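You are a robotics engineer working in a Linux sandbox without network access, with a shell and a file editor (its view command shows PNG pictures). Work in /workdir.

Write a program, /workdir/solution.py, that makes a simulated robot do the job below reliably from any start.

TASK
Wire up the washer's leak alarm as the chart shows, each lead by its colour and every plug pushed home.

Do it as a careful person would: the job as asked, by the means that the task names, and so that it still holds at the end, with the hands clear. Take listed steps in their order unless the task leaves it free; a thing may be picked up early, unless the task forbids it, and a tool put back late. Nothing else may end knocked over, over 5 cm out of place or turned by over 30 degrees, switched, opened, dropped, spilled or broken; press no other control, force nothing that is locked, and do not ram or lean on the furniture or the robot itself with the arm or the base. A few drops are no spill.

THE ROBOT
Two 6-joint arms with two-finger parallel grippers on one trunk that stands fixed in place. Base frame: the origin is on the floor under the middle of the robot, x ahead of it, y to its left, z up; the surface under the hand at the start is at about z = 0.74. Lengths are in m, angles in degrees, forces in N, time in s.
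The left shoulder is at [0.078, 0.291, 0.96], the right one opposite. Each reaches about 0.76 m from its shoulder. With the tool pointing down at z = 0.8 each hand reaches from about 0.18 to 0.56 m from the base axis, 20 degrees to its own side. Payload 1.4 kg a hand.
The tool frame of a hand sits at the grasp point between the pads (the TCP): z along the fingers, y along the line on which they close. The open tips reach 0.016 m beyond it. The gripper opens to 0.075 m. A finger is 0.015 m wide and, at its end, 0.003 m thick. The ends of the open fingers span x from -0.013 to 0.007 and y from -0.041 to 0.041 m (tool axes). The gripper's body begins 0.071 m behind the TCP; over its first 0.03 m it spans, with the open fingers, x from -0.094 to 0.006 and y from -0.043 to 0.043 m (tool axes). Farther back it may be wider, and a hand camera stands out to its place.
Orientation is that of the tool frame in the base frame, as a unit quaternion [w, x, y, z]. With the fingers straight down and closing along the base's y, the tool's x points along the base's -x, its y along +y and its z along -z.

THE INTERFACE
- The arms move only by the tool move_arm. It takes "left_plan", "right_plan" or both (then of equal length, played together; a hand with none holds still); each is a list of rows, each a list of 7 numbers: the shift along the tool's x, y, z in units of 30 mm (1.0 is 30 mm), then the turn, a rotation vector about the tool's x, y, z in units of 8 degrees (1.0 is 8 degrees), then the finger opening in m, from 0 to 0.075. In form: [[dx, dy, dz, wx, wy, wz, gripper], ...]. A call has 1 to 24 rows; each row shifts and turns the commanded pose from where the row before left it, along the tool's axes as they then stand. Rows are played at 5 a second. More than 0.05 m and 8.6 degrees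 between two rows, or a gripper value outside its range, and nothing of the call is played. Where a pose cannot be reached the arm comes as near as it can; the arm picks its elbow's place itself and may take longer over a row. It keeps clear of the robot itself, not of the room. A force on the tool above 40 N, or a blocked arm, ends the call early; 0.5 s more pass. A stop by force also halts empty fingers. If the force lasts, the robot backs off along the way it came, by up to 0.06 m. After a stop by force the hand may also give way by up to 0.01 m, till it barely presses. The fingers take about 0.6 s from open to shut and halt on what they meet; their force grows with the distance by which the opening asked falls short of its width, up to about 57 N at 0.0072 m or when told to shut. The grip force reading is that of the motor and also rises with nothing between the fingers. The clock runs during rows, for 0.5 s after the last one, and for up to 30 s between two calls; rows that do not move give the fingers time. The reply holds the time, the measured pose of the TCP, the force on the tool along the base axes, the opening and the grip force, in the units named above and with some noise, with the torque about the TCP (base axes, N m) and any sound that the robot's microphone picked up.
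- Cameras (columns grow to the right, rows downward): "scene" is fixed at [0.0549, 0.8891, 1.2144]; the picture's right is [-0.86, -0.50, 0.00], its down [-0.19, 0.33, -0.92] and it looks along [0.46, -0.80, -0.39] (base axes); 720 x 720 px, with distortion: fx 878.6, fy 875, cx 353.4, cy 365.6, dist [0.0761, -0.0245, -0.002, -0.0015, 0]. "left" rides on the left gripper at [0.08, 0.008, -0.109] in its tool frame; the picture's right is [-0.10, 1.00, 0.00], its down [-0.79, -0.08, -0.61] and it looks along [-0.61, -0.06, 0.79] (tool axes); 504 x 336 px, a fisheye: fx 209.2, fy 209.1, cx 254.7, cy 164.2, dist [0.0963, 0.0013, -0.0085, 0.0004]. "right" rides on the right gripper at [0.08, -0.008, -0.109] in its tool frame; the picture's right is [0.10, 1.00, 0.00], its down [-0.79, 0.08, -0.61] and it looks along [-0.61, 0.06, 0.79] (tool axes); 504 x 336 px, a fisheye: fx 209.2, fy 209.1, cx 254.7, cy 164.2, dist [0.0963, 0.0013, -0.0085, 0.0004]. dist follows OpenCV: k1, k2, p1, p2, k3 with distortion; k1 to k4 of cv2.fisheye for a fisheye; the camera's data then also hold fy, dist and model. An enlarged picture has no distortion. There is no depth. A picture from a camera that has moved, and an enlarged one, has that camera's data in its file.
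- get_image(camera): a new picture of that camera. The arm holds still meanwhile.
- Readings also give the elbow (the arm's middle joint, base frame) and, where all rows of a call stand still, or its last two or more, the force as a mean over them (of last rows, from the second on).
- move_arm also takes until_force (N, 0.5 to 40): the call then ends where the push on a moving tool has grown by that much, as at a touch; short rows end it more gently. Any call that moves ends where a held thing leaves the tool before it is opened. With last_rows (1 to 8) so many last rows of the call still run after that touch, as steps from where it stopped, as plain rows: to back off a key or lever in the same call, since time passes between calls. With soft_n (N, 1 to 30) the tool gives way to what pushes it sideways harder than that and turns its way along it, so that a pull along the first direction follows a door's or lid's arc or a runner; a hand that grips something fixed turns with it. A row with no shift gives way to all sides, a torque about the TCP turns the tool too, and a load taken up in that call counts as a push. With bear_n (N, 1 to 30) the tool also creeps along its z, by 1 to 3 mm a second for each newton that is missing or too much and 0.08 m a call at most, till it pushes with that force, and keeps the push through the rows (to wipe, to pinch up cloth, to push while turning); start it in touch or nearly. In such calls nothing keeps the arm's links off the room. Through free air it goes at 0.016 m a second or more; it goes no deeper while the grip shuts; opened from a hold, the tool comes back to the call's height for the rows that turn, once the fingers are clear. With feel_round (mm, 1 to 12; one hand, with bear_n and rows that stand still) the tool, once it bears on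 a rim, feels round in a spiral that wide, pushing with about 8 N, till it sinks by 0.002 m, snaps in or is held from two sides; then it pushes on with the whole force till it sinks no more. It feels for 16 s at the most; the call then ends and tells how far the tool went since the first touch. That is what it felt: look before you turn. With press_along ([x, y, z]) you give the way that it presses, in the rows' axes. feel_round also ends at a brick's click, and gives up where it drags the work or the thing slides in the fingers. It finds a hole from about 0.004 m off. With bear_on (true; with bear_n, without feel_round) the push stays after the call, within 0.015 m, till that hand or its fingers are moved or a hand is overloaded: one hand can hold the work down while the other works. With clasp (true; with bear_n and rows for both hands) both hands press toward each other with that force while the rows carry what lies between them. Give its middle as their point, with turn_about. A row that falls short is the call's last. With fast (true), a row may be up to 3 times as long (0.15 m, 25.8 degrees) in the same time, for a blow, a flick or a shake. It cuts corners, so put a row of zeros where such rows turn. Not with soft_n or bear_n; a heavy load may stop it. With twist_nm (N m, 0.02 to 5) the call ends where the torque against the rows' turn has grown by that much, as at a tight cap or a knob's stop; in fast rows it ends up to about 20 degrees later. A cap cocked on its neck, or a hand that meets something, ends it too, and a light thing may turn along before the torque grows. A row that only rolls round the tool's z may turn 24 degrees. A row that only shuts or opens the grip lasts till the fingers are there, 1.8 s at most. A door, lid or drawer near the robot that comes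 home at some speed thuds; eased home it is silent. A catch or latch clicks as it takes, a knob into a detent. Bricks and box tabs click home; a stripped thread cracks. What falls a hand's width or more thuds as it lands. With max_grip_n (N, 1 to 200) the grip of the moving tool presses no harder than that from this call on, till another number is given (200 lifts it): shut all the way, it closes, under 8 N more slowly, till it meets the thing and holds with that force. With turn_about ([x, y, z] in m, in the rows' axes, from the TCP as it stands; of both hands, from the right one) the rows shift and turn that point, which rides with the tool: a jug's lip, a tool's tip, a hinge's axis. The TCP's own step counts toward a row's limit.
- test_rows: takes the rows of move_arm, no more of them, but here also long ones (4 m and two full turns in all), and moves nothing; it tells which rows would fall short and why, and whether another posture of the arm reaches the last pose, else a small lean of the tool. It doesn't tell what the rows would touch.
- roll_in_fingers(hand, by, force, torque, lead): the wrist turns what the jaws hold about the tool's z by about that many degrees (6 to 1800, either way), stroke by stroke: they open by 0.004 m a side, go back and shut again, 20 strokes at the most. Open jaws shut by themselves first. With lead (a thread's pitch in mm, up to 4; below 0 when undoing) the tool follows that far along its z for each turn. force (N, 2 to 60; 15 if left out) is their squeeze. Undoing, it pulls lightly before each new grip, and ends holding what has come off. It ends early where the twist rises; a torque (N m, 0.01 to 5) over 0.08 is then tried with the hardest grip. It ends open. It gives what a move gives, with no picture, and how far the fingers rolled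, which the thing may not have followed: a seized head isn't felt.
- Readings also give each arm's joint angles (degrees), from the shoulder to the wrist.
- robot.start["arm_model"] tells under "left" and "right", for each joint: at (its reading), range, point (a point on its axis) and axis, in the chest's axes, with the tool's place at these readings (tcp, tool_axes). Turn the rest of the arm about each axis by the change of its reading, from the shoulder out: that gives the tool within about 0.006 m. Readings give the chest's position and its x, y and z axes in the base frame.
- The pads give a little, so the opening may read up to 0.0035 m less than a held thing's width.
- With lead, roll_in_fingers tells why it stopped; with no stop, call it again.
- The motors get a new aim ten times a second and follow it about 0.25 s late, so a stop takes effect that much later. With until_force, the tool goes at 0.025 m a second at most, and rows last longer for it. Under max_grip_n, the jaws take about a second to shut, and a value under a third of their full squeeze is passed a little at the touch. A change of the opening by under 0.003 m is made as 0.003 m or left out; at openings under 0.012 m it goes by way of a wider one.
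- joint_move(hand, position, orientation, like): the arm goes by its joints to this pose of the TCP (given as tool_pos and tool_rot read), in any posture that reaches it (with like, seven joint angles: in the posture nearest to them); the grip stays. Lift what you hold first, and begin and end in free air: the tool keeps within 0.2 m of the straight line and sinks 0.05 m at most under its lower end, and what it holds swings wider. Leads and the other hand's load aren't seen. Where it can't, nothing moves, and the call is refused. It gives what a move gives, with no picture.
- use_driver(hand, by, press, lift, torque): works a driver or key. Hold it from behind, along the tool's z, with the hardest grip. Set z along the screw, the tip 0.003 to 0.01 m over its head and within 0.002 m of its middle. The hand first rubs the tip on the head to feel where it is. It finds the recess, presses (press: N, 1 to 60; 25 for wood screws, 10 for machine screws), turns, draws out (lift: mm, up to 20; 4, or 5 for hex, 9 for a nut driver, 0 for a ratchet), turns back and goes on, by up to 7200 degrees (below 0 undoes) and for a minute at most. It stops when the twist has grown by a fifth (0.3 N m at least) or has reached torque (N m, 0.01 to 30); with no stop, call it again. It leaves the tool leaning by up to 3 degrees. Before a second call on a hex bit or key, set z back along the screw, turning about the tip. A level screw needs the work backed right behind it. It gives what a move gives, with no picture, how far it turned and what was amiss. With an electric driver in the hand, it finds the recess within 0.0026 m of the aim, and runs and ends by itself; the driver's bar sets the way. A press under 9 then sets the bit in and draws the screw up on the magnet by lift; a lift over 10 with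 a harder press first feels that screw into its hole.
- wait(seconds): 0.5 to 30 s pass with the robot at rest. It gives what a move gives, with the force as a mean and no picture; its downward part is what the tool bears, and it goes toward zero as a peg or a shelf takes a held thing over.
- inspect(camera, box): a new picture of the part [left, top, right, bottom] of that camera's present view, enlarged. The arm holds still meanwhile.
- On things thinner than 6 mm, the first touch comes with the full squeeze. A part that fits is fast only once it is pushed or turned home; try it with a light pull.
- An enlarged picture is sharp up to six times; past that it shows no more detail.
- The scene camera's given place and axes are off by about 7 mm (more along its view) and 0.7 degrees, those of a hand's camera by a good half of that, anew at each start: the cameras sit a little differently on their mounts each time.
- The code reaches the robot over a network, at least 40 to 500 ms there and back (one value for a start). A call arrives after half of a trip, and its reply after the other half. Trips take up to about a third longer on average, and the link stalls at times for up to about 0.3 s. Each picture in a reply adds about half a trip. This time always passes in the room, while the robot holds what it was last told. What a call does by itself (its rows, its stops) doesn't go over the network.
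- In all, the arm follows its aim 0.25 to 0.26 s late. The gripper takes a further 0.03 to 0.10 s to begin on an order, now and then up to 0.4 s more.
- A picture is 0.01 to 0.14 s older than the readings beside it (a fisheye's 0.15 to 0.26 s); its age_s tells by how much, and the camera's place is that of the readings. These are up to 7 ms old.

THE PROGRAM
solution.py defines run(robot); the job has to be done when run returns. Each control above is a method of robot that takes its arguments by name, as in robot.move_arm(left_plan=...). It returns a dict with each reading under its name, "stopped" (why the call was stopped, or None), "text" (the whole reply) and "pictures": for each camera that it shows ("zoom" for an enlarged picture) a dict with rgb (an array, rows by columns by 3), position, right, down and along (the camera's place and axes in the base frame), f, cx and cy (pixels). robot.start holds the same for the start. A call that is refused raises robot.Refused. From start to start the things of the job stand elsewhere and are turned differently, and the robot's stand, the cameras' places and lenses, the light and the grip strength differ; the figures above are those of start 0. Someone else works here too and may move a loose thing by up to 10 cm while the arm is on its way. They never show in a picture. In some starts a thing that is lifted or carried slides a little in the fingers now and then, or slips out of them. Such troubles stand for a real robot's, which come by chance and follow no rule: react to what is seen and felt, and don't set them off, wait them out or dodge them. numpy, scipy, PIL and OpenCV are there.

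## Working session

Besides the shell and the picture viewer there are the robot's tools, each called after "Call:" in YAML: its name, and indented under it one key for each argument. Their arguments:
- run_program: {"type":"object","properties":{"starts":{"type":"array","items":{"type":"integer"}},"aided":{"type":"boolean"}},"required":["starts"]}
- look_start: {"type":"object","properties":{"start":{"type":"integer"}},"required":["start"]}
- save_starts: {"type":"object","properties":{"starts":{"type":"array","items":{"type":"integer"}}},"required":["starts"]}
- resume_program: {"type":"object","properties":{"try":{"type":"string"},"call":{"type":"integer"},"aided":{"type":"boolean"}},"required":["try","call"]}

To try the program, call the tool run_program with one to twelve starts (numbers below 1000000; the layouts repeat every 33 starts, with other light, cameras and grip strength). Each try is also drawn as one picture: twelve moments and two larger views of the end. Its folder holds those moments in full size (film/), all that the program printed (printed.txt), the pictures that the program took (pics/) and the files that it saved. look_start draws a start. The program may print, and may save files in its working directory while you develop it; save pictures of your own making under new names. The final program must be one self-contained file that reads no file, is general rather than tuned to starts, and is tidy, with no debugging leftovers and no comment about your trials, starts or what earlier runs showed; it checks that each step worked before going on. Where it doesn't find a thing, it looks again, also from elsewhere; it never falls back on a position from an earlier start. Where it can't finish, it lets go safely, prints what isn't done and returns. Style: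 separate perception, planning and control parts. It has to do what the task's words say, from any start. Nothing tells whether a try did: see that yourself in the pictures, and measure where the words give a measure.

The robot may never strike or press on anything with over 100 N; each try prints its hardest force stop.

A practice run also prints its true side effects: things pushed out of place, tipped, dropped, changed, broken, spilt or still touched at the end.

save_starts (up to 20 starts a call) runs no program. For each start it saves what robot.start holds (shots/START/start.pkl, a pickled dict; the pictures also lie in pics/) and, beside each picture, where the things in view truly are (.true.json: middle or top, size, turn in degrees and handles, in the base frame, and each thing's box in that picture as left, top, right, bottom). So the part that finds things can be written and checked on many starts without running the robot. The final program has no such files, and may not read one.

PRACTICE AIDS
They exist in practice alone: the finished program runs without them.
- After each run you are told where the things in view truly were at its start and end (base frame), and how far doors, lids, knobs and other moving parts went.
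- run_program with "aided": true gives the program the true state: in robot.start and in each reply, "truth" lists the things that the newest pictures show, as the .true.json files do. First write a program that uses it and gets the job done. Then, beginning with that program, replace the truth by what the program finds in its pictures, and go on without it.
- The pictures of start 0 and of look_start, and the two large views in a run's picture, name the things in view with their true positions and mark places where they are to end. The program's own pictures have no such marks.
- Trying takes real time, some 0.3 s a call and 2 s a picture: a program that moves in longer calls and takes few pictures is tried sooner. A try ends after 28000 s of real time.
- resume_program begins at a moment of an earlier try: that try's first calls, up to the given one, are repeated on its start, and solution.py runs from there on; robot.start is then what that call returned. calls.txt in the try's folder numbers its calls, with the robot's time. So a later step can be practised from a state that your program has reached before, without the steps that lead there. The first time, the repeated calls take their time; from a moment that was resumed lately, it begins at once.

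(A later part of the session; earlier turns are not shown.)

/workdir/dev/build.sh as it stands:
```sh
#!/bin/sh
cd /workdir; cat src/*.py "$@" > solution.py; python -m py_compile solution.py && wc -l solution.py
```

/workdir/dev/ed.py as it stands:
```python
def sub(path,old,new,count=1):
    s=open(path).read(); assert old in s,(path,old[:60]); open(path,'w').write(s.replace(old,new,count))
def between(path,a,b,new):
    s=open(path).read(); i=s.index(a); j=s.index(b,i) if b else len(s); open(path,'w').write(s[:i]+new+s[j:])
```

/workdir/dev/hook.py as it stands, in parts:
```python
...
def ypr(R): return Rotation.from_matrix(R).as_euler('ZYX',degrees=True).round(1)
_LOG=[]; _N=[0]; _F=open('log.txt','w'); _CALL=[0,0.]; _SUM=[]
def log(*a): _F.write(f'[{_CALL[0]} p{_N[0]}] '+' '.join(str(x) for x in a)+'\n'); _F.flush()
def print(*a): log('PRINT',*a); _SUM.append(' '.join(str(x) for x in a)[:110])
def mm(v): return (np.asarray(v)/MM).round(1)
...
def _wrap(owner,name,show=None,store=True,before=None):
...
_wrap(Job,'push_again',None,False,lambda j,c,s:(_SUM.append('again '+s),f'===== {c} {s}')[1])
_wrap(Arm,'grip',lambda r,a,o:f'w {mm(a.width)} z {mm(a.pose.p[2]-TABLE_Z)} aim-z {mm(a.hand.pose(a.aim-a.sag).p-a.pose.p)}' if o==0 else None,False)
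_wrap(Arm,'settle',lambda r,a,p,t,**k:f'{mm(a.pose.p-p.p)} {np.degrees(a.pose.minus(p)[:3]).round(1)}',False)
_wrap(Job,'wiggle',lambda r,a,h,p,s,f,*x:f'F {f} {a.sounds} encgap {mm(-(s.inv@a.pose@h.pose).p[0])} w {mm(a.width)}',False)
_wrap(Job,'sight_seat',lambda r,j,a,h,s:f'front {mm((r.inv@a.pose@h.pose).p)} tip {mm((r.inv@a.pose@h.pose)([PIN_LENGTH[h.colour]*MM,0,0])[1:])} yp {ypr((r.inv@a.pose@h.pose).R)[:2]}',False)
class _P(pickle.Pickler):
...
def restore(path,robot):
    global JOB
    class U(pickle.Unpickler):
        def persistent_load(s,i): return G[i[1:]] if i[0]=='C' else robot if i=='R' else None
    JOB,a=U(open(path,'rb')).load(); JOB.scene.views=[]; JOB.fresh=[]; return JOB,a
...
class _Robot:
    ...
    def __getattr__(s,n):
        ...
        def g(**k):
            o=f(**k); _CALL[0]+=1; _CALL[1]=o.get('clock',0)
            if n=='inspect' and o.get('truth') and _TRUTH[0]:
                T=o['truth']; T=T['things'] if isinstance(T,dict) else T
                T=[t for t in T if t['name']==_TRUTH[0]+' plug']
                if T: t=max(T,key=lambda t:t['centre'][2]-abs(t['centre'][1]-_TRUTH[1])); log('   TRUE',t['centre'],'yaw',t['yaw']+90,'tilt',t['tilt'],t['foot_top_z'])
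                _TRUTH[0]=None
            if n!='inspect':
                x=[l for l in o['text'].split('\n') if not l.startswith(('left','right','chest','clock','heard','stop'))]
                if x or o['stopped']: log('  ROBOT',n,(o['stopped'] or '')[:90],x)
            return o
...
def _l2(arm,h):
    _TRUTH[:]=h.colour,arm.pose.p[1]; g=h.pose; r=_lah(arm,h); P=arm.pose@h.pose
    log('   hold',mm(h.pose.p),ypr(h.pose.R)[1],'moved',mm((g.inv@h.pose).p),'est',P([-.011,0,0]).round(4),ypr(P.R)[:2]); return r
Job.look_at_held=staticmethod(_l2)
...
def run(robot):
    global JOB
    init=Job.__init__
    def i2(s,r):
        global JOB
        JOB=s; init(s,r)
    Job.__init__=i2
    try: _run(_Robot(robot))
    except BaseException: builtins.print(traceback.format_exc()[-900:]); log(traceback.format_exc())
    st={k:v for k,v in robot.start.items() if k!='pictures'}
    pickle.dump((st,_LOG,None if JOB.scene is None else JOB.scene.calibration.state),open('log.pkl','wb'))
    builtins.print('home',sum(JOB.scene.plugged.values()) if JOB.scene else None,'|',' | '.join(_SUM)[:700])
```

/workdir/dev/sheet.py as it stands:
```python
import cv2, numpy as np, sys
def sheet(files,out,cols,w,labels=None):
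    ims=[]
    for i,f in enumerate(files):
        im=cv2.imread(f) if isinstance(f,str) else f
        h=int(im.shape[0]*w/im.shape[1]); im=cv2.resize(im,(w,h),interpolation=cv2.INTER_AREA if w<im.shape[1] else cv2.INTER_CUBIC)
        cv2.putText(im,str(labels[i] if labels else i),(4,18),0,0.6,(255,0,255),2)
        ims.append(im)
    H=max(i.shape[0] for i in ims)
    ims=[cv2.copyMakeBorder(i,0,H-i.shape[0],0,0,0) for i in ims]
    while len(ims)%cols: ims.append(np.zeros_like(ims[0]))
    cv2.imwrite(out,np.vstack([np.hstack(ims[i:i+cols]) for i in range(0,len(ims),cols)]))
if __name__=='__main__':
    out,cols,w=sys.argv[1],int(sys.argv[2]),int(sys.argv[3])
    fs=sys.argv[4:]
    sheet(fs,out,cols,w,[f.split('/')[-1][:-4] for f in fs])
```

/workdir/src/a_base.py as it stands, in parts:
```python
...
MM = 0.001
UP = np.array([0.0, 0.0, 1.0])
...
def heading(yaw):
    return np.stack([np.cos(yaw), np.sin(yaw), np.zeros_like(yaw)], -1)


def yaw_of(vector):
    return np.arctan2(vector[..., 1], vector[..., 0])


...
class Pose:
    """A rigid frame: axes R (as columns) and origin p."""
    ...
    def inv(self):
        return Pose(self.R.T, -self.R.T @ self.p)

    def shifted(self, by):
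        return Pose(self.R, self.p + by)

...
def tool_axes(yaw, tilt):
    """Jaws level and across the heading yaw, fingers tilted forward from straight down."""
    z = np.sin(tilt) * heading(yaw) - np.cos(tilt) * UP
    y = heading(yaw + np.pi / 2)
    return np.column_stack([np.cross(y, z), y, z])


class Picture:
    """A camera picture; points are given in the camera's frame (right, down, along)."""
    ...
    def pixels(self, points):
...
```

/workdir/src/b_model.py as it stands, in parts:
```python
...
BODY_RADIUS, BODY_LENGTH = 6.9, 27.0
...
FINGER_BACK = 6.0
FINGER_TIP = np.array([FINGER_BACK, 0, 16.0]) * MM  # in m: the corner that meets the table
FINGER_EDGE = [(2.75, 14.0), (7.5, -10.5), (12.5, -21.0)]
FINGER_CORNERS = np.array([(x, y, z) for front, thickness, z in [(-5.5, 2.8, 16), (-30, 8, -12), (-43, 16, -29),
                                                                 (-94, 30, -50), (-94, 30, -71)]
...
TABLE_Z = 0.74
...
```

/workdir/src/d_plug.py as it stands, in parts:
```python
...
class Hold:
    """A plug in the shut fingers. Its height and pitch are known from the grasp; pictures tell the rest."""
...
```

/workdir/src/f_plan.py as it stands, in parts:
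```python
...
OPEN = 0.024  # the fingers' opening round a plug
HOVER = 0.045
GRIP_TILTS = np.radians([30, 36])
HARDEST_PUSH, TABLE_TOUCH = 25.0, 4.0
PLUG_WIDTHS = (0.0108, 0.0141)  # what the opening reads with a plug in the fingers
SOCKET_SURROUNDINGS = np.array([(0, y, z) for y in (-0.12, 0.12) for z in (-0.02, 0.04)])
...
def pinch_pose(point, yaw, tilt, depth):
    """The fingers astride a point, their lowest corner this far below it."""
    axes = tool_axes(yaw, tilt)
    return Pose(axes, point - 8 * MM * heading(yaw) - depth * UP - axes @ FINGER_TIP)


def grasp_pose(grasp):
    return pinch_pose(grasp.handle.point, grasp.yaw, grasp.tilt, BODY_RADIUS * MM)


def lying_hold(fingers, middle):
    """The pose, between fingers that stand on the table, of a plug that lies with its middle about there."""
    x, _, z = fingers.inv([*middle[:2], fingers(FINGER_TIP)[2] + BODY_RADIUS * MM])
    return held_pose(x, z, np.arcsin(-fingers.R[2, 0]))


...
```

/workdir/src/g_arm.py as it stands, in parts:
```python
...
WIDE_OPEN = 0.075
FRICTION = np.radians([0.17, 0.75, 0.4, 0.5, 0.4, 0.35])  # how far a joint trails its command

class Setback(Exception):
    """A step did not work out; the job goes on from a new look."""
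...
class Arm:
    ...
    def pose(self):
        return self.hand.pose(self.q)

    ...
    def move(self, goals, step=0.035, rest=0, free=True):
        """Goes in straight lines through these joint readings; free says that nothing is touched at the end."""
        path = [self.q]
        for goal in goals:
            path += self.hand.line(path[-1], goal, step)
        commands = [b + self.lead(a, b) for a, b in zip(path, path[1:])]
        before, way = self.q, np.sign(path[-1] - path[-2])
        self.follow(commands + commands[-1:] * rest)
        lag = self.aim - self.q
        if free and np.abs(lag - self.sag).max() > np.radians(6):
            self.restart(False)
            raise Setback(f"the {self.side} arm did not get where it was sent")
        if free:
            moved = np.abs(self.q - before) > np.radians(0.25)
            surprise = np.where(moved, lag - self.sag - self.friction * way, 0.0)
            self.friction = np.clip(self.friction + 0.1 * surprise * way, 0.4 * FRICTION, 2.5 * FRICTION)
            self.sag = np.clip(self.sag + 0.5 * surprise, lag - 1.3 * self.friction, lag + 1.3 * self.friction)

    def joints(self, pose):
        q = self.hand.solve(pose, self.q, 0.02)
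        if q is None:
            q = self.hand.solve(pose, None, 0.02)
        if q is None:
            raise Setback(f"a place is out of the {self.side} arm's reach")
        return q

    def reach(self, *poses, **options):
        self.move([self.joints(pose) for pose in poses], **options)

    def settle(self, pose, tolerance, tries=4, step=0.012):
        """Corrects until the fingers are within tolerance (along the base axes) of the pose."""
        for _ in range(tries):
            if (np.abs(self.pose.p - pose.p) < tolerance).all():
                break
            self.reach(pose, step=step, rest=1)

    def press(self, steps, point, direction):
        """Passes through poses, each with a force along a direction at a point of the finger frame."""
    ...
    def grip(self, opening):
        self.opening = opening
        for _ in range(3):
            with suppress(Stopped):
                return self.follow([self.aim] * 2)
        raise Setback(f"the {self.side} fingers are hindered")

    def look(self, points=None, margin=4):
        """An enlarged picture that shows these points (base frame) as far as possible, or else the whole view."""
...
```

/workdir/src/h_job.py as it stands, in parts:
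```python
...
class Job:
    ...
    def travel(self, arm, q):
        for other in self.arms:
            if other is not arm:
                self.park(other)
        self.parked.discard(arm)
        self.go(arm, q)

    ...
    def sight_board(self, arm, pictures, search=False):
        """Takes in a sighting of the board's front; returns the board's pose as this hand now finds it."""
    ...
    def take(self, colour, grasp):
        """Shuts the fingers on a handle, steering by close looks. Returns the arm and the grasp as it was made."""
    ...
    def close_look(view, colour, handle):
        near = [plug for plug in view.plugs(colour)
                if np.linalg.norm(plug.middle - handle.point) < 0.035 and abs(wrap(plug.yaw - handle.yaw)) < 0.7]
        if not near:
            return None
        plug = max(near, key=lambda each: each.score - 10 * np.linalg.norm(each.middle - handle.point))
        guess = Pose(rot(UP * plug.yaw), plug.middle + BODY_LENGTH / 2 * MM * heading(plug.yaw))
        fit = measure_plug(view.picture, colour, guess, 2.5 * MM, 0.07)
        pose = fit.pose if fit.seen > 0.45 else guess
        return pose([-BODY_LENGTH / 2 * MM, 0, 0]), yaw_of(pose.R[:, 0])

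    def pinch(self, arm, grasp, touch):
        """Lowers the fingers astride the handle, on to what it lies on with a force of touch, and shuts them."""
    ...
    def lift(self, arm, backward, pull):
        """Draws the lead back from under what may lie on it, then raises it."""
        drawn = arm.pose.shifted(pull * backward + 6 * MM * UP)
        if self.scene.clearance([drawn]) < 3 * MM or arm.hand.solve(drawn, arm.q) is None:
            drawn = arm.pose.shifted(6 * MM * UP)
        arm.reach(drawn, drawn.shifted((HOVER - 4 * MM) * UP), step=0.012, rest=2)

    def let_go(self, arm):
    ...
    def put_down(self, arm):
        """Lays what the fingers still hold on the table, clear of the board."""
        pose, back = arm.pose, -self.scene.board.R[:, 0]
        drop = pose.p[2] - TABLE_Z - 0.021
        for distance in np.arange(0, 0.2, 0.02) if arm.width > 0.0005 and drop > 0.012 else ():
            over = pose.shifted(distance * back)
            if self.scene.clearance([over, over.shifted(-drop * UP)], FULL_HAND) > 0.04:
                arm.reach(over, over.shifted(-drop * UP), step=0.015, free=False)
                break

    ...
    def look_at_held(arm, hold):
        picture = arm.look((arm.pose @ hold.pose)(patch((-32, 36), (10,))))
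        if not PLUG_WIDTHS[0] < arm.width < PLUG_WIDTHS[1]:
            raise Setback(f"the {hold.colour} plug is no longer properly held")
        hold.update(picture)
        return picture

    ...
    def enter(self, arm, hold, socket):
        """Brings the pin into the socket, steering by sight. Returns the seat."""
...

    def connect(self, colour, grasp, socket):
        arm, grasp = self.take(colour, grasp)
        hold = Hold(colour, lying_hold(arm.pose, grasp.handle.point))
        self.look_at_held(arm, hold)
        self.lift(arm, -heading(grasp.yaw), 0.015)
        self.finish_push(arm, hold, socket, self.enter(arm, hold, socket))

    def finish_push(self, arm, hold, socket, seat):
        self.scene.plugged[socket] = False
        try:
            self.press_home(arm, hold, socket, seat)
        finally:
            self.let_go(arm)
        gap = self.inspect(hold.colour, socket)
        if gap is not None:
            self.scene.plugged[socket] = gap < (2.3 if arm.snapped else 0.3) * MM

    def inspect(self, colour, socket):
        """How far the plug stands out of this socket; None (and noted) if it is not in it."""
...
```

```bash
cd /workdir; for s in 0 1 2 3; do echo "## $s"; grep -E "=====|grip w|TRUE|sight_seat|hold |wiggle|PRINT" runs/029_start$s/log.txt | awk '/=====/{n=0;m=0} /sight_seat/{n++} /TRUE/{t=$0} /hold /{if(m++==0)print; next} /TRUE/{next} /sight_seat/{if(n==2||w){print t; print}; w=0; next} /wiggle/{if(k++<2||$0~/snap/){print; w=1}; next} /=====/{k=0} {print}' | cut -c1-130 | sed -E 's/ +/ /g; s/\[[0-9]+ p[0-9]+\] //' | head -42; done
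```

```text
## 0
connect ===== yellow -> siren right [ 0.385 -0.072] yaw 4 tilt 30 behind 0.000
grip w 12.8 z 19.7 aim-z [-11.1 -6.3 -11.8]
hold [-10.9 0.2 17.8] -30.1 moved [-6.1 0.2 0. ] est [ 0.3688 -0.072 0.7498] [ 5.6 -0. ]
TRUE [0.46, -0.089, 0.771] yaw 0.0 tilt 90 [0.763, 0.779]
sight_seat front [-20.8 -1.9 -3.8] tip [-1.9 -3.9] yp [0.2 0.4]
wiggle F 6.0 [] encgap 20.2 w 12.4
TRUE [0.46, -0.086, 0.769] yaw 1.0 tilt 88 [0.76, 0.777]
sight_seat front [-20.7 1.7 -6.3] tip [ 1.9 -6.8] yp [1. 2.]
wiggle F 6.0 [] encgap 20.5 w 12.4
TRUE [0.46, -0.088, 0.775] yaw 0.0 tilt 88 [0.766, 0.783]
sight_seat front [-20.8 -0.9 0.1] tip [-0.8 -0.3] yp [0.5 1.8]
PRINT Trying again: stopped in row 3 (right hand): the arm was blocked
PRINT Trying again: the right arm did not get where it was sent
PRINT Trying again: the right arm did not get where it was sent
PRINT Trying again: the right arm did not get where it was sent
PRINT Trying again: the right arm did not get where it was sent
## 1
connect ===== green -> sensor right [ 0.427 -0.034] yaw 16 tilt 30 behind 0.000
grip w 12.5 z 19.3 aim-z [-13.9 -7.6 -16.4]
hold [-9.3 0.2 16.9] -30.0 moved [-6.9 0.2 0. ] est [ 0.4134 -0.0368 0.7494] [13.7 -0. ]
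PRINT Trying again: stopped in row 1 (right hand): the force on the tool passed its limit at 40 N (the readings are from 
connect ===== blue -> cold valve left [0.352 0.201] yaw 20 tilt 30 behind 0.000
grip w 13.0 z 20.5 aim-z [ -9.7 4.7 -11.1]
hold [-9.3 0.1 16.8] -29.9 moved [-9.6 0.1 0. ] est [0.3404 0.1946 0.7506] [19. -0.]
TRUE [0.46, 0.283, 0.776] yaw 0.0 tilt 92 [0.768, 0.783]
sight_seat front [-17.6 0.4 -0. ] tip [0.4 0. ] yp [-0.1 -0.2]
wiggle F 6.0 [] encgap 9.0 w 12.5
TRUE [0.468, 0.282, 0.777] yaw 0.0 tilt 91 [0.77, 0.785]
sight_seat front [-8.6 -0.1 2.5] tip [-0.2 2.6] yp [-0.3 -0.5]
wiggle F 13 [] encgap 5.7 w 12.5
TRUE [0.471, 0.282, 0.778] yaw 0.0 tilt 91 [0.77, 0.785]
sight_seat front [-6. -0.4 2.2] tip [-0.5 2.2] yp [-0.3 0.1]
wiggle F 16 ['snap'] encgap 3.3 w 12.5
connect ===== blue -> controller cold left [0.385 0.115] yaw -36 tilt 30 behind 0.000
grip w 13.0 z 19.6 aim-z [-11.1 11.9 -14.5]
hold [-7.4 0.1 15.7] -30.1 moved [-9.3 0.1 -0. ] est [0.3702 0.1119 0.7497] [-36.2 -0. ]
TRUE [0.45, 0.135, 0.776] yaw 0.0 tilt 90 [0.768, 0.784]
sight_seat front [-29.2 -1. 1.2] tip [-1.1 1.1] yp [-0.3 0.4]
TRUE [0.46, 0.136, 0.774] yaw 0.0 tilt 90 [0.766, 0.782]
sight_seat front [-18.5 -0. -0.2] tip [-0. -0.2] yp [-0. 0.]
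wiggle F 6.0 [] encgap 18.3 w 12.5
TRUE [0.46, 0.137, 0.769] yaw 0.0 tilt 88 [0.761, 0.777]
sight_seat front [-18.7 1.1 -5.3] tip [ 1. -5.7] yp [-0.4 1.5]
wiggle F 6.0 [] encgap 18.3 w 12.5
TRUE [0.46, 0.137, 0.771] yaw 0.0 tilt 89 [0.763, 0.78]
sight_seat front [-18.5 1.3 -3.4] tip [ 1.2 -3.8] yp [-0.5 1.3]
wiggle F 20 ['snap'] encgap 5.6 w 12.5
connect ===== yellow -> siren right [ 0.36 -0.084] yaw 20 tilt 30 behind 0.000
grip w 12.5 z 20.4 aim-z [-1.7 -0.4 -1.1]
hold [-10.7 0.2 17.7] -30.2 moved [-5.8 0.2 0. ] est [ 0.3472 -0.0864 0.7505] [20.6 -0. ]
TRUE [0.452, -0.084, 0.773] yaw 1.0 tilt 90 [0.766, 0.781]
sight_seat front [-28.6 2.7 -1.7] tip [ 2.9 -1.7] yp [ 0.8 -0.1]
TRUE [0.46, -0.088, 0.774] yaw 0.0 tilt 90 [0.767, 0.781]
sight_seat front [-20.2 -0.7 -1. ] tip [-0.7 -1.1] yp [0.3 0.5]
wiggle F 6.0 [] encgap 19.7 w 12.5
TRUE [0.46, -0.086, 0.767] yaw 1.0 tilt 88 [0.759, 0.775]
sight_seat front [-19.8 0.3 -8.4] tip [ 0.4 -9. ] yp [0.7 2.1]
wiggle F 6.0 [] encgap 19.9 w 12.5
TRUE [0.46, -0.086, 0.772] yaw 1.0 tilt 88 [0.764, 0.78]
## 2
connect ===== green -> controller sensor left [0.453 0.067] yaw 4 tilt 30 behind 0.000
grip w 12.8 z 18.8 aim-z [-13.1 8.5 -16.9]
hold [-7.3 -0.2 15.8] -30.4 moved [-9.9 -0.2 -0. ] est [0.444 0.0649 0.7489] [ 2.6 -0. ]
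TRUE [0.51, 0.066, 0.772] yaw 0.0 tilt 89 [0.765, 0.78]
sight_seat front [-19.9 0.4 -3.1] tip [ 0.3 -3.2] yp [-0. 0.5]
wiggle F 6.0 [] encgap 19.7 w 12.5
TRUE [0.51, 0.067, 0.77] yaw -1.0 tilt 87 [0.761, 0.778]
sight_seat front [-19.7 1.3 -5.6] tip [ 1.1 -6.2] yp [-0.8 2.3]
wiggle F 6.0 [] encgap 19.2 w 12.5
TRUE [0.51, 0.064, 0.77] yaw -1.0 tilt 88 [0.762, 0.779]
sight_seat front [-19.9 -1.4 -5.2] tip [-1.6 -5.6] yp [-0.8 1.5]
PRINT Trying again: stopped in row 3 (left hand): the arm was blocked
PRINT Trying again: the left arm did not get where it was sent
PRINT Trying again: the left arm did not get where it was sent
PRINT Trying again: the left arm did not get where it was sent
PRINT Trying again: the left arm did not get where it was sent
## 3
connect ===== green -> controller sensor left [0.495 0.083] yaw 20 tilt 30 behind 0.000
grip w 12.5 z 19.8 aim-z [ -9.6 0.9 -18.7]
hold [-9.7 -0.4 16.9] -29.9 moved [-8.5 -0.4 0. ] est [0.4825 0.0837 0.75 ] [20.6 -0. ]
TRUE [0.51, 0.014, 0.775] yaw 0.0 tilt 90 [0.767, 0.782]
sight_seat front [-19.8 -1.5 -0.1] tip [-1.6 -0.2] yp [-0.3 0.5]
wiggle F 6.0 [] encgap 19.7 w 12.5
TRUE [0.51, 0.017, 0.768] yaw -1.0 tilt 88 [0.76, 0.776]
sight_seat front [-19.8 1.3 -7. ] tip [ 1.2 -7.4] yp [-0.6 1.7]
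wiggle F 6.0 [] encgap 19.8 w 12.5
TRUE [0.51, 0.012, 0.771] yaw -1.0 tilt 88 [0.763, 0.779]
sight_seat front [-20.1 -3. -3.4] tip [-3.3 -3.7] yp [-1.1 1.5]
PRINT Trying again: stopped in row 3 (left hand): the arm was blocked
PRINT Trying again: the left arm did not get where it was sent
PRINT Trying again: the left arm did not get where it was sent
PRINT Trying again: the left arm did not get where it was sent
PRINT Trying again: the left arm did not get where it was sent
```

```bash
cd /workdir; grep -n "snap" runs/029_start1/log.txt | cut -c1-100; grep -B6 -A1 "PRINT Trying again: stopped in row 1" runs/029_start1/log.txt | cut -c1-150;  grep -A8 "arm was blocked" runs/029_start2/log.txt | head -8| cut -c1-250; cat > dev/x_side.py <<'EOF'

def run(robot):
    r=robot.start
    P=Picture(robot.get_image(camera='scene')['pictures']['scene'])
    u=P.pixels(P.read.inv(np.array(r['left_tool_pos'])+[0,0,.025]))
    robot.inspect(camera='scene',box=[int(u[0]-60),int(u[1]-60),int(u[0]+60),int(u[1]+60)])
EOF
dev/build.sh dev/x_side.py
```

```text
53:[63 p26]   wiggle F 16 ['snap'] encgap 3.3 w 12.5
172:[155 p67]   wiggle F 20 ['snap'] encgap 5.6 w 12.5
[29 p13]   measure_plug [ 0.4304 -0.031   0.7464] [13.8 -1.7 -0. ] d [-4.1 -1.6 -0.5] q 1.00 1.00 1.00
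[32 p13]   grip w 12.5 z 19.3 aim-z [-13.9  -7.6 -16.4]
[33 p13]    TRUE [0.42, -0.032, 0.747] yaw 13.0 tilt 90 [0.74, 0.754]
[33 p14]   fit_held [-12.7   0.2  22. ] -29.3 from [-15.3   0.   20.3] -30.0 q 1.00 1.00 0.72 dtip [-1.5  0.2 -2.6]
[33 p14]    hold [-9.3  0.2 16.9] -30.0 moved [-6.9  0.2  0. ] est [ 0.4134 -0.0368  0.7494] [13.7 -0. ]
[34 p14]   ROBOT move_arm stopped in row 1 (right hand): the force on the tool passed its limit at 40 N (the reading []
[34 p14] PRINT Trying again: stopped in row 1 (right hand): the force on the tool passed its limit at 40 N (the readings are from after the stop)
[39 p15]   survey [0.34 0.15] gre 0.427,-0.028 12 s1.39 c0.01; gre 0.405,0.060 12 s1.39 c0.00; blu 0.352,0.201 20 s1.35 c0.00; blu 0.383,0.113 20 s1.3
[133 p49]   ROBOT move_arm stopped in row 3 (left hand): the arm was blocked; the commanded pose is now the measured  []
[133 p49] PRINT Trying again: stopped in row 3 (left hand): the arm was blocked
[136 p49]   survey [ 0.21 -0.04] 
[138 p49] PRINT Trying again: the left arm did not get where it was sent
[140 p49] PRINT Trying again: the left arm did not get where it was sent
[142 p49] PRINT Trying again: the left arm did not get where it was sent
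[144 p49] PRINT Trying again: the left arm did not get where it was sent
[146 p49] Traceback (most recent call last):
1783 solution.py
```

Call:
resume_program:
  try: "029_start1"
  call: 63

```text
start 1: the program ran to its end; ended at 104 s after 2 calls; force stops 1, the hardest at 40 N; side effects: leak blue lead a is still touched; picture: runs/030_start1/film.png
truly, at the start (base frame, m): blue lead middle [0.256, 0.118, 0.743]; blue plug middle [0.347, 0.198, 0.747], turned -72.0 degrees; blue plug middle [0.377, 0.11, 0.747], turned -72.0 degrees; red lead middle [0.333, 0.414, 0.743]; red plug middle [0.431, 0.485, 0.747], turned -77.0 degrees; red plug middle [0.452, 0.395, 0.747], turned -77.0 degrees; yellow lead middle [0.264, -0.163, 0.743]; yellow plug middle [0.354, -0.083, 0.747], turned -71.0 degrees; yellow plug middle [0.385, -0.17, 0.747], turned -71.0 degrees; green lead middle [0.299, -0.014, 0.743]; green plug middle [0.397, 0.057, 0.747], turned -77.0 degrees; green plug middle [0.418, -0.033, 0.747], turned -77.0 degrees; black lead middle [0.592, -0.279, 0.747]; black plug middle [0.703, -0.215, 0.747], turned -106.0 degrees; black plug middle [0.679, -0.304, 0.747], turned -106.0 degrees
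truly, at the end (base frame, m): blue lead middle [0.332, 0.237, 0.751]; blue plug middle [0.473, 0.282, 0.778], turned -90.0 degrees; blue plug middle [0.383, 0.111, 0.747], turned -127.0 degrees; red lead middle [0.333, 0.414, 0.743]; red plug middle [0.431, 0.485, 0.747], turned -77.0 degrees; red plug middle [0.452, 0.395, 0.747], turned -77.0 degrees; yellow lead middle [0.264, -0.163, 0.743]; yellow plug middle [0.354, -0.083, 0.747], turned -71.0 degrees; yellow plug middle [0.385, -0.17, 0.747], turned -71.0 degrees; green lead middle [0.3, -0.013, 0.743]; green plug middle [0.397, 0.057, 0.747], turned -77.0 degrees; green plug middle [0.421, -0.031, 0.747], turned -77.0 degrees; black lead middle [0.592, -0.279, 0.747]; black plug middle [0.703, -0.215, 0.747], turned -106.0 degrees; black plug middle [0.679, -0.304, 0.747], turned -106.0 degrees; wiring chart middle [0.785, 0.093, 0.873], turned -90.0 degrees
```

```bash
cd /workdir; ls runs/030_start1/pics | tail -4; cp $(ls runs/030_start1/pics/*zoom.png | tail -1) view/a.png; sed -n '130,147p' runs/029_start2/calls.txt | tr '\n' ';'
```

```text
082_scene.json
082_scene.png
083_zoom.json
083_zoom.png
130 166.7 s move_arm;131 166.9 s inspect;132 167.4 s inspect;133 169.5 s move_arm;134 172.1 s move_arm;135 173.5 s move_arm;136 175.2 s move_arm;137 179.4 s move_arm;138 180.3 s joint_move;139 181.9 s move_arm;140 182.9 s joint_move;141 185.9 s move_arm;142 186.8 s joint_move;143 189.1 s move_arm;144 190.1 s joint_move;145 193.5 s move_arm;146 194.5 s joint_move;
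```

View /workdir/view/a.png

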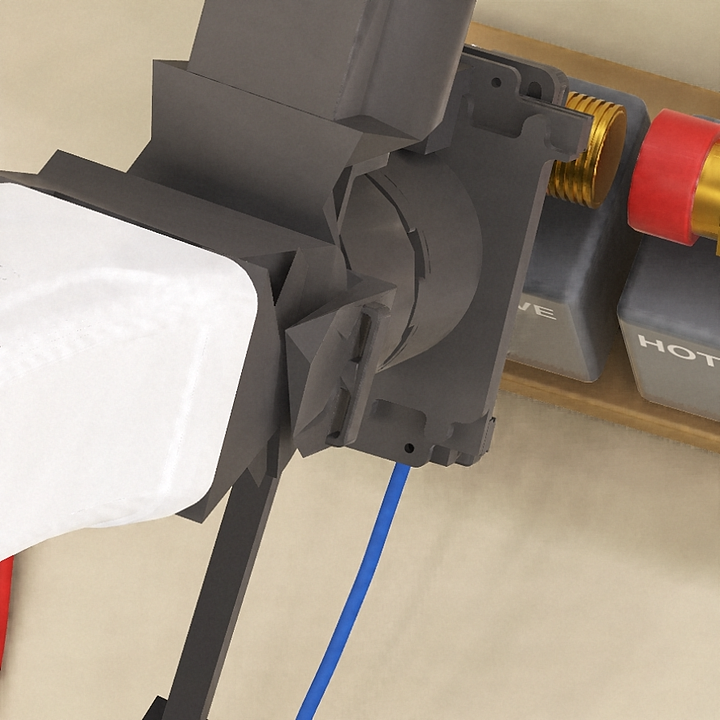

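Call:
resume_program:
  try: "025_start0"
  call: 63

```text
start 0: the program ran to its end; ended at 117 s after 2 calls; force stops 0; side effects: leak yellow lead a is still touched; picture: runs/031_start0/film.png
truly, at the start (base frame, m): blue lead middle [0.24, 0.174, 0.743]; blue plug middle [0.358, 0.201, 0.747], turned -99.0 degrees; blue plug middle [0.343, 0.111, 0.747], turned -99.0 degrees; red lead middle [0.402, 0.45, 0.743]; red plug middle [0.523, 0.459, 0.747], turned -108.0 degrees; red plug middle [0.494, 0.372, 0.747], turned -108.0 degrees; yellow lead middle [0.26, -0.032, 0.744]; yellow plug middle [0.369, 0.02, 0.747], turned -83.0 degrees; yellow plug middle [0.374, -0.065, 0.747], turned -85.0 degrees; green lead middle [0.307, 0.041, 0.743]; green plug middle [0.433, 0.065, 0.747], turned -103.0 degrees; green plug middle [0.398, -0.027, 0.747], turned -96.0 degrees; black lead middle [0.562, -0.363, 0.743]; black plug middle [0.661, -0.297, 0.747], turned -79.0 degrees; black plug middle [0.678, -0.388, 0.747], turned -79.0 degrees
truly, at the end (base frame, m): blue lead middle [0.24, 0.174, 0.743]; blue plug middle [0.358, 0.201, 0.747], turned -99.0 degrees; blue plug middle [0.343, 0.111, 0.747], turned -99.0 degrees; red lead middle [0.402, 0.45, 0.743]; red plug middle [0.523, 0.459, 0.747], turned -108.0 degrees; red plug middle [0.494, 0.372, 0.747], turned -108.0 degrees; yellow lead middle [0.366, -0.017, 0.76]; yellow plug middle [0.474, 0.056, 0.778], turned -90.0 degrees; yellow plug middle [0.474, -0.087, 0.778], turned -90.0 degrees; green lead middle [0.307, 0.041, 0.743]; green plug middle [0.433, 0.065, 0.747], turned -102.0 degrees; green plug middle [0.398, -0.027, 0.747], turned -96.0 degrees; black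 lead middle [0.562, -0.363, 0.743]; black plug middle [0.678, -0.388, 0.747], turned -79.0 degrees; wiring chart middle [0.721, 0.144, 0.873], turned -84.0 degrees
```

```bash
cd /workdir; d=$(ls -d runs/*_start0 | tail -1); echo $d; cp $(ls $d/pics/*zoom.png | tail -1) view/a.png
```

```text
runs/031_start0
```

View /workdir/view/a.png

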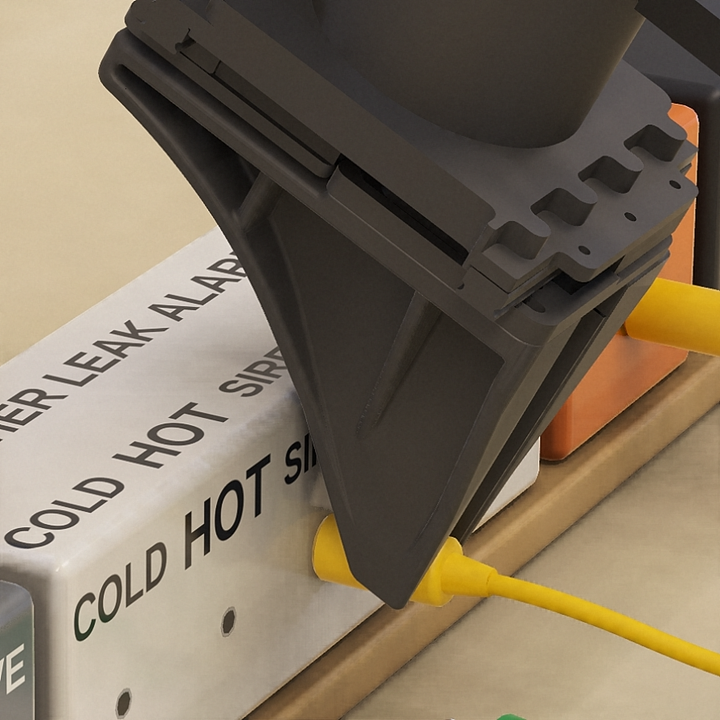

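```bash
cd /workdir; python - <<'EOF'
import sys; sys.path.insert(0,'dev')
from ed import *
sub('src/b_model.py','np.array([FINGER_BACK, 0, 16.0]) * MM  # in m: the corner that meets the table','np.array([4.0, 0.0, 20.7]) * MM  # in m: the point that meets the table')
EOF
cat > dev/x_touch.py <<'EOF'

def _exp(robot):
    job,_=restore('/workdir/runs/025_start0/state23step.pkl',robot)
    for a in job.arms: a.sounds=[]
    for k,socket,tilt in ((0,'cold valve',30),(0,'controller cold',30),(0,'controller cold',36),(1,'siren',30),(1,'sensor',30),(1,'sensor',36)):
        arm=job.arms[k]; seat=job.scene.seat(socket); arm.opening=0.013
        def at(s):
            axes=tool_axes(yaw_of(seat.R[:,0]),np.radians(tilt)); return Pose(axes,seat([-s,0,-.0069])-axes@FINGER_TIP)
        job.travel(arm,arm.joints(at(.06).shifted(.02*UP))); arm.reach(at(.03),rest=2)
        seat=job.scene.seat(socket,job.sight_board(arm,[arm.look(seat(SOCKET_SURROUNDINGS))]))
        arm.settle(at(.022),np.array([2,1,.5])*MM)
        arm.press([(at(s*MM),f) for s,f in ((20,0),(18,0),(16,0),(14,0),(12,0),(10,2),(10,4),(10,5),(10,5))],FINGER_TIP,seat.R[:,0])
        seat=job.scene.seat(socket,job.sight_board(arm,[arm.look(seat(SOCKET_SURROUNDINGS))]))
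        P=seat.inv@arm.pose
        builtins.print(socket,tilt,'tip',mm(P(FINGER_TIP)),'origin',mm(P.p),'tilt',np.degrees(np.arcsin(-P.R[2,0])).round(1))
        arm.reach(at(.05),free=False)
def run(robot):
    try: _exp(_Robot(robot))
    except BaseException: builtins.print(traceback.format_exc()[-900:])
EOF
dev/build.sh dev/hook.py dev/x_touch.py
```

```text
1901 solution.py
```

Call:
resume_program:
  try: "025_start0"
  call: 23

```text
start 0: the program ran to its end; ended at 117 s after 50 calls; force stops 0; side effects: none; picture: runs/032_start0/film.png
truly, at the start (base frame, m): blue lead middle [0.24, 0.174, 0.743]; blue plug middle [0.358, 0.201, 0.747], turned -99.0 degrees; blue plug middle [0.343, 0.111, 0.747], turned -99.0 degrees; red lead middle [0.402, 0.45, 0.743]; red plug middle [0.523, 0.459, 0.747], turned -108.0 degrees; red plug middle [0.494, 0.372, 0.747], turned -108.0 degrees; yellow lead middle [0.26, -0.032, 0.744]; yellow plug middle [0.369, 0.02, 0.747], turned -83.0 degrees; yellow plug middle [0.374, -0.065, 0.747], turned -85.0 degrees; green lead middle [0.307, 0.041, 0.743]; green plug middle [0.433, 0.065, 0.747], turned -103.0 degrees; green plug middle [0.398, -0.027, 0.747], turned -96.0 degrees; black lead middle [0.562, -0.363, 0.743]; black plug middle [0.661, -0.297, 0.747], turned -79.0 degrees; black plug middle [0.678, -0.388, 0.747], turned -79.0 degrees
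truly, at the end (base frame, m): blue lead middle [0.24, 0.174, 0.743]; blue plug middle [0.358, 0.201, 0.747], turned -99.0 degrees; blue plug middle [0.343, 0.111, 0.747], turned -99.0 degrees; red lead middle [0.402, 0.45, 0.743]; red plug middle [0.523, 0.459, 0.747], turned -108.0 degrees; red plug middle [0.494, 0.372, 0.747], turned -108.0 degrees; yellow lead middle [0.26, -0.032, 0.744]; yellow plug middle [0.369, 0.02, 0.747], turned -83.0 degrees; yellow plug middle [0.374, -0.065, 0.747], turned -85.0 degrees; green lead middle [0.307, 0.041, 0.743]; green plug middle [0.433, 0.065, 0.747], turned -103.0 degrees; green plug middle [0.398, -0.027, 0.747], turned -96.0 degrees; black lead middle [0.562, -0.363, 0.743]; black plug middle [0.661, -0.297, 0.747], turned -79.0 degrees; black plug middle [0.678, -0.388, 0.747], turned -79.0 degrees
cold valve 30 tip [-10.8  -0.   -6.4] origin [-17.9  -0.1  13.5] tilt 30.5
controller cold 30 tip [-13.5  -0.2  -7.4] origin [-20.3  -0.1  12.6] tilt 29.8
controller cold 36 tip [-7.5 -0.  -3.9] origin [-16.8   0.   15.1] tilt 36.8
siren 30 tip [-18.3   1.   -5.4] origin [-24.8   0.9  14.7] tilt 28.9
sensor 30 tip [-19.2  -1.1  -5.8] origin [-25.8  -1.1  14.2] tilt 29.1
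sensor 36 tip [-14.7  -1.9  -7.7] origin [-23.5  -1.8  11.5] tilt 35.6
```

```bash
cd /workdir; python - <<'EOF'
import sys; sys.path.insert(0,'dev')
import pickle,glob
from lib import *
src=open('dev/hook.py').read()
class _Robot: pass
G=globals()
class U(pickle.Unpickler):
    def persistent_load(s,i): return G[i[1:]] if i[0]=='C' else None
for f in ['025_start0/state109step','025_start0/state160press_home','025_start1/state88step','025_start2/state98press_home','025_start3/state149press_home','025_start3/state90enter']:
    j,_=U(open(f'runs/{f}.pkl','rb')).load()
    for a in j.arms: print(f[:10],a.side,np.degrees(a.sag).round(1),np.degrees(a.friction).round(2))
EOF
```

```text
025_start0 left [ 0.2  0.4 -0.3  0.1  0.   0.2] [0.13 0.67 0.18 0.56 0.41 0.33]
025_start0 right [ 0.1 -0.1  0.1 -0.5 -0.   0. ] [0.19 0.76 0.54 0.68 0.44 0.46]
025_start0 left [-0.   0.   0.3 -0.7  0.   0. ] [0.18 0.7  0.45 0.43 0.41 0.36]
025_start0 right [-0.  -0.2 -0.  -0.3  0.   0.1] [0.26 0.4  0.52 0.46 0.52 0.46]
025_start1 left [-0.3 -0.1  0.1 -0.4 -0.2 -0.2] [0.19 0.7  0.48 0.61 0.56 0.35]
025_start1 right [-0.1  0.2  0.1 -0.5 -0.   0. ] [0.31 0.62 0.5  0.53 0.57 0.37]
025_start2 left [ 0.7  1.1 -0.9  0.9  0.  -0.5] [0.13 0.66 0.54 0.51 0.26 0.26]
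025_start2 right [-0.2 -0.5  0.3 -1.2  0.3 -0.8] [0.36 0.87 0.25 0.29 0.48 0.32]
025_start3 left [ 0.6  0.1 -0.1  0.1  0.1  0.3] [0.12 0.63 0.49 0.45 0.58 0.35]
025_start3 right [ 0.  -0.1  0.2 -0.2 -0.  -0. ] [0.22 0.75 0.31 0.33 0.4  0.36]
025_start3 left [ 0.3 -0.1 -0.2  0.2  0.2  0.4] [0.22 0.78 0.29 0.47 0.63 0.38]
025_start3 right [-0.   0.3 -0.  -0.1 -0.1 -0. ] [0.15 0.63 0.48 0.5  0.39 0.35]
```

```bash
cd /workdir; python - <<'EOF'
import sys; sys.path.insert(0,'dev')
from ed import *
A='src/g_arm.py'; J='src/h_job.py'; P='src/f_plan.py'
sub(A,'''            self.sag = np.clip(self.sag + 0.5 * surprise, lag - 1.3 * self.friction, lag + 1.3 * self.friction)
''','''            sag = np.clip(self.sag + 0.5 * surprise, lag - 1.3 * self.friction, lag + 1.3 * self.friction)
            self.sag = np.clip(sag, -MOST_SAG, MOST_SAG)
''')
sub(A,'FRICTION = np','MOST_SAG = np.radians(1.5)\nFRICTION = np')
sub(P,'point - 8 * MM * heading(yaw)','point - GRIP_SETBACK * heading(yaw)')
sub(P,'HARDEST_PUSH,','GRIP_SETBACK = 10.5 * MM  # of the fingertips from a plug\'s middle, so that the fingers stay off the housings\nHARDEST_PUSH,')
sub('src/b_model.py','[(-5.5, 2.8, 16), (-30, 8, -12), (-43, 16, -29),','[(-8, 2.8, 20.7), (-33, 8, -12), (-48, 16, -29),')
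sub(J,'guess, 2.5 * MM, 0.07)','guess, 0.8 * MM, 0.07)')
between(J,'    def connect(','    def finish_push(','''    def take_plug(self, colour, grasp):
        """Takes a plug by the rear half of its body. Returns the arm and the hold."""
        arm, grasp = self.take(colour, grasp)
        for _ in range(3):
            hold = Hold(colour, lying_hold(arm.pose, grasp.handle.point))
            self.look_at_held(arm, hold)
            middle = (arm.pose @ hold.pose)([-BODY_LENGTH / 2 * MM, 0, 0])
            if -2.5 * MM < (middle - arm.pose(FINGER_TIP)) @ heading(grasp.yaw) - GRIP_SETBACK < 4.5 * MM:
                return arm, hold
            arm.grip(OPEN)
            grasp = grasp._replace(handle=grasp.handle._replace(point=np.r_[middle[:2], grasp.handle.point[2]]))
            arm.reach(arm.pose.shifted(6 * MM * UP), grasp_pose(grasp).shifted(6 * MM * UP), step=0.007, free=False)
            self.pinch(arm, grasp, TABLE_TOUCH)
        raise Setback(f"the {colour} plug does not sit well in the fingers")

    def connect(self, colour, grasp, socket):
        arm, hold = self.take_plug(colour, grasp)
        self.lift(arm, -heading(grasp.yaw), 0.015)
        self.finish_push(arm, hold, socket, self.enter(arm, hold, socket))

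''')
sub(J,'''        arm.reach(drawn, drawn.shifted((HOVER - 4 * MM) * UP), step=0.012, rest=2)
''','''        with suppress(Stopped):
            arm.reach(arm.pose.shifted(4 * MM * UP), free=False)
        arm.reach(drawn, drawn.shifted((HOVER - 4 * MM) * UP), step=0.012, rest=2)
''')
sub(J,'drop = pose.p[2] - TABLE_Z - 0.021','drop = pose(FINGER_TIP)[2] - TABLE_Z - 0.002')
H='dev/hook.py'
sub(H,"aim-z {mm(a.hand.pose(a.aim-a.sag).p-a.pose.p)}'","F {_LAST[0][a.side+\"_wrist_force\"]}'")
sub(H,"_LOG=[];","_LAST=[None]; _LOG=[];")
sub(H,"_CALL[0]+=1;","_CALL[0]+=1; _LAST[0]=o;")
sub(H,"est',P([-.011,0,0]).round(4),","setback',mm((P([-.0135,0,0])-arm.pose(FINGER_TIP))@P.R[:,0]),")
sub(H,"_wrap(Job,'sight_seat'","_wrap(Job,'wiggle',None,False) if 0 else None\n_wrap(Job,'sight_seat'")
sub(H,"_wrap(Job,'wiggle',None,False) if 0 else None\n","")
sub(H,"    builtins.print('home',","    builtins.print('pushes',' '.join(_PUSH),'home',")
sub(H,"lambda r,a,h,p,s,f,*x:f'F {f}","lambda r,a,h,p,s,f,*x:_PUSH.append(f'{f:.0f}'+'!,'*a.snapped) or f'F {f}")
sub(H,"_LAST=[None];","_LAST=[None]; _PUSH=[];")
EOF
cat > dev/brief.sh <<'EOF'
#!/bin/sh
# brief view of a run's log
grep -E "${2:-=====|grip w|sight_seat|wiggle|PRINT|ROBOT|measure_gap|Error}" /workdir/runs/$1/log.txt | cut -c1-${3:-125} | sed -E 's/ +/ /g; s/sight_seat //'
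EOF
chmod +x dev/brief.sh; dev/build.sh dev/hook.py
```

```text
1900 solution.py
```

Call:
run_program:
  starts: [0,1,2]
  aided: true

```text
start 0: the program ran to its end; ended at 322 s after 198 calls; force stops 0; side effects: none; picture: runs/033_start0/film.png
truly, at the start (base frame, m): blue lead middle [0.24, 0.174, 0.743]; blue plug middle [0.358, 0.201, 0.747], turned -99.0 degrees; blue plug middle [0.343, 0.111, 0.747], turned -99.0 degrees; red lead middle [0.402, 0.45, 0.743]; red plug middle [0.523, 0.459, 0.747], turned -108.0 degrees; red plug middle [0.494, 0.372, 0.747], turned -108.0 degrees; yellow lead middle [0.26, -0.032, 0.744]; yellow plug middle [0.369, 0.02, 0.747], turned -83.0 degrees; yellow plug middle [0.374, -0.065, 0.747], turned -85.0 degrees; green lead middle [0.307, 0.041, 0.743]; green plug middle [0.433, 0.065, 0.747], turned -103.0 degrees; green plug middle [0.398, -0.027, 0.747], turned -96.0 degrees; black lead middle [0.562, -0.363, 0.743]; black plug middle [0.661, -0.297, 0.747], turned -79.0 degrees; black plug middle [0.678, -0.388, 0.747], turned -79.0 degrees
truly, at the end (base frame, m): blue lead middle [0.24, 0.174, 0.743]; blue plug middle [0.358, 0.201, 0.747], turned -99.0 degrees; blue plug middle [0.343, 0.111, 0.747], turned -99.0 degrees; red lead middle [0.402, 0.45, 0.743]; red plug middle [0.523, 0.459, 0.747], turned -108.0 degrees; red plug middle [0.494, 0.372, 0.747], turned -108.0 degrees; yellow lead middle [0.367, -0.016, 0.758]; yellow plug middle [0.474, 0.056, 0.778], turned -90.0 degrees; yellow plug middle [0.474, -0.087, 0.778], turned -90.0 degrees; green lead middle [0.383, -0.113, 0.763]; green plug middle [0.474, 0.016, 0.778], turned -90.0 degrees; green plug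 middle [0.474, -0.243, 0.778], turned -90.0 degrees; black lead middle [0.562, -0.363, 0.743]; black plug middle [0.661, -0.297, 0.747], turned -79.0 degrees; black plug middle [0.678, -0.388, 0.747], turned -79.0 degrees
pushes 6 13!, 6 13 16 16!, 6 13 16!, 6 13 16!, home 4 | Trying again: the black lead cannot be taken

start 1: the program ran to its end; ended at 326 s after 194 calls; force stops 0; side effects: none; picture: runs/033_start1/film.png
truly, at the start (base frame, m): blue lead middle [0.256, 0.118, 0.743]; blue plug middle [0.347, 0.198, 0.747], turned -72.0 degrees; blue plug middle [0.377, 0.11, 0.747], turned -72.0 degrees; red lead middle [0.333, 0.414, 0.743]; red plug middle [0.431, 0.485, 0.747], turned -77.0 degrees; red plug middle [0.452, 0.395, 0.747], turned -77.0 degrees; yellow lead middle [0.264, -0.163, 0.743]; yellow plug middle [0.354, -0.083, 0.747], turned -71.0 degrees; yellow plug middle [0.385, -0.17, 0.747], turned -71.0 degrees; green lead middle [0.299, -0.014, 0.743]; green plug middle [0.397, 0.057, 0.747], turned -77.0 degrees; green plug middle [0.418, -0.033, 0.747], turned -77.0 degrees; black lead middle [0.592, -0.279, 0.747]; black plug middle [0.703, -0.215, 0.747], turned -106.0 degrees; black plug middle [0.679, -0.304, 0.747], turned -106.0 degrees
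truly, at the end (base frame, m): blue lead middle [0.366, 0.21, 0.759]; blue plug middle [0.473, 0.282, 0.778], turned -90.0 degrees; blue plug middle [0.474, 0.136, 0.778], turned -90.0 degrees; red lead middle [0.333, 0.414, 0.743]; red plug middle [0.431, 0.485, 0.747], turned -77.0 degrees; red plug middle [0.452, 0.395, 0.747], turned -77.0 degrees; yellow lead middle [0.264, -0.163, 0.743]; yellow plug middle [0.354, -0.083, 0.747], turned -70.0 degrees; yellow plug middle [0.385, -0.17, 0.747], turned -71.0 degrees; green lead middle [0.383, -0.113, 0.764]; green plug middle [0.474, 0.016, 0.778], turned -90.0 degrees; green plug middle [0.474, -0.243, 0.778], turned -91.0 degrees; black lead middle [0.592, -0.279, 0.747]; black plug middle [0.703, -0.215, 0.747], turned -106.0 degrees; black plug middle [0.679, -0.304, 0.747], turned -106.0 degrees
pushes 6 13 16 16!, 6 13!, 6 13!, 6 13 16 16 16 20!, home 4 | shift black | Trying again: the black lead is not where it was seen

start 2: the program ran to its end; ended at 301 s after 186 calls; force stops 0; side effects: none; picture: runs/033_start2/film.png
truly, at the start (base frame, m): blue lead middle [0.359, 0.264, 0.743]; blue plug middle [0.473, 0.305, 0.747], turned -93.0 degrees; blue plug middle [0.469, 0.213, 0.747], turned -93.0 degrees; red lead middle [0.498, 0.446, 0.743]; red plug middle [0.565, 0.546, 0.747], turned -56.0 degrees; red plug middle [0.616, 0.47, 0.747], turned -56.0 degrees; yellow lead middle [0.301, -0.067, 0.743]; yellow plug middle [0.418, -0.037, 0.747], turned -98.0 degrees; yellow plug middle [0.406, -0.128, 0.747], turned -98.0 degrees; green lead middle [0.349, 0.103, 0.743]; green plug middle [0.458, 0.154, 0.747], turned -87.0 degrees; green plug middle [0.463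, 0.063, 0.747], turned -87.0 degrees; black lead middle [0.393, -0.4, 0.743]; black plug middle [0.464, -0.304, 0.747], turned -59.0 degrees; black plug middle [0.511, -0.383, 0.747], turned -59.0 degrees
truly, at the end (base frame, m): blue lead middle [0.39, 0.294, 0.752]; blue plug middle [0.524, 0.332, 0.778], turned -90.0 degrees; blue plug middle [0.47, 0.211, 0.747], turned -100.0 degrees; red lead middle [0.498, 0.446, 0.743]; red plug middle [0.565, 0.546, 0.747], turned -56.0 degrees; red plug middle [0.616, 0.47, 0.747], turned -56.0 degrees; yellow lead middle [0.416, 0.036, 0.759]; yellow plug middle [0.524, 0.106, 0.778], turned -90.0 degrees; yellow plug middle [0.524, -0.037, 0.778], turned -90.0 degrees; green lead middle [0.338, 0.114, 0.743]; green plug middle [0.458, 0.154, 0.747], turned -87.0 degrees; green plug middle [0.441, 0.085, 0.747], turned -82.0 degrees; black lead middle [0.393, -0.4, 0.743]; black plug middle [0.464, -0.304, 0.747], turned -59.0 degrees; black plug middle [0.511, -0.383, 0.747], turned -59.0 degrees
pushes 6 13!, 6 13!, 6 13 16 16 16 20!, home 3 | Trying again: the left arm did not get where it was sent | shift black | Trying again: the black lead is not where it was seen
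```

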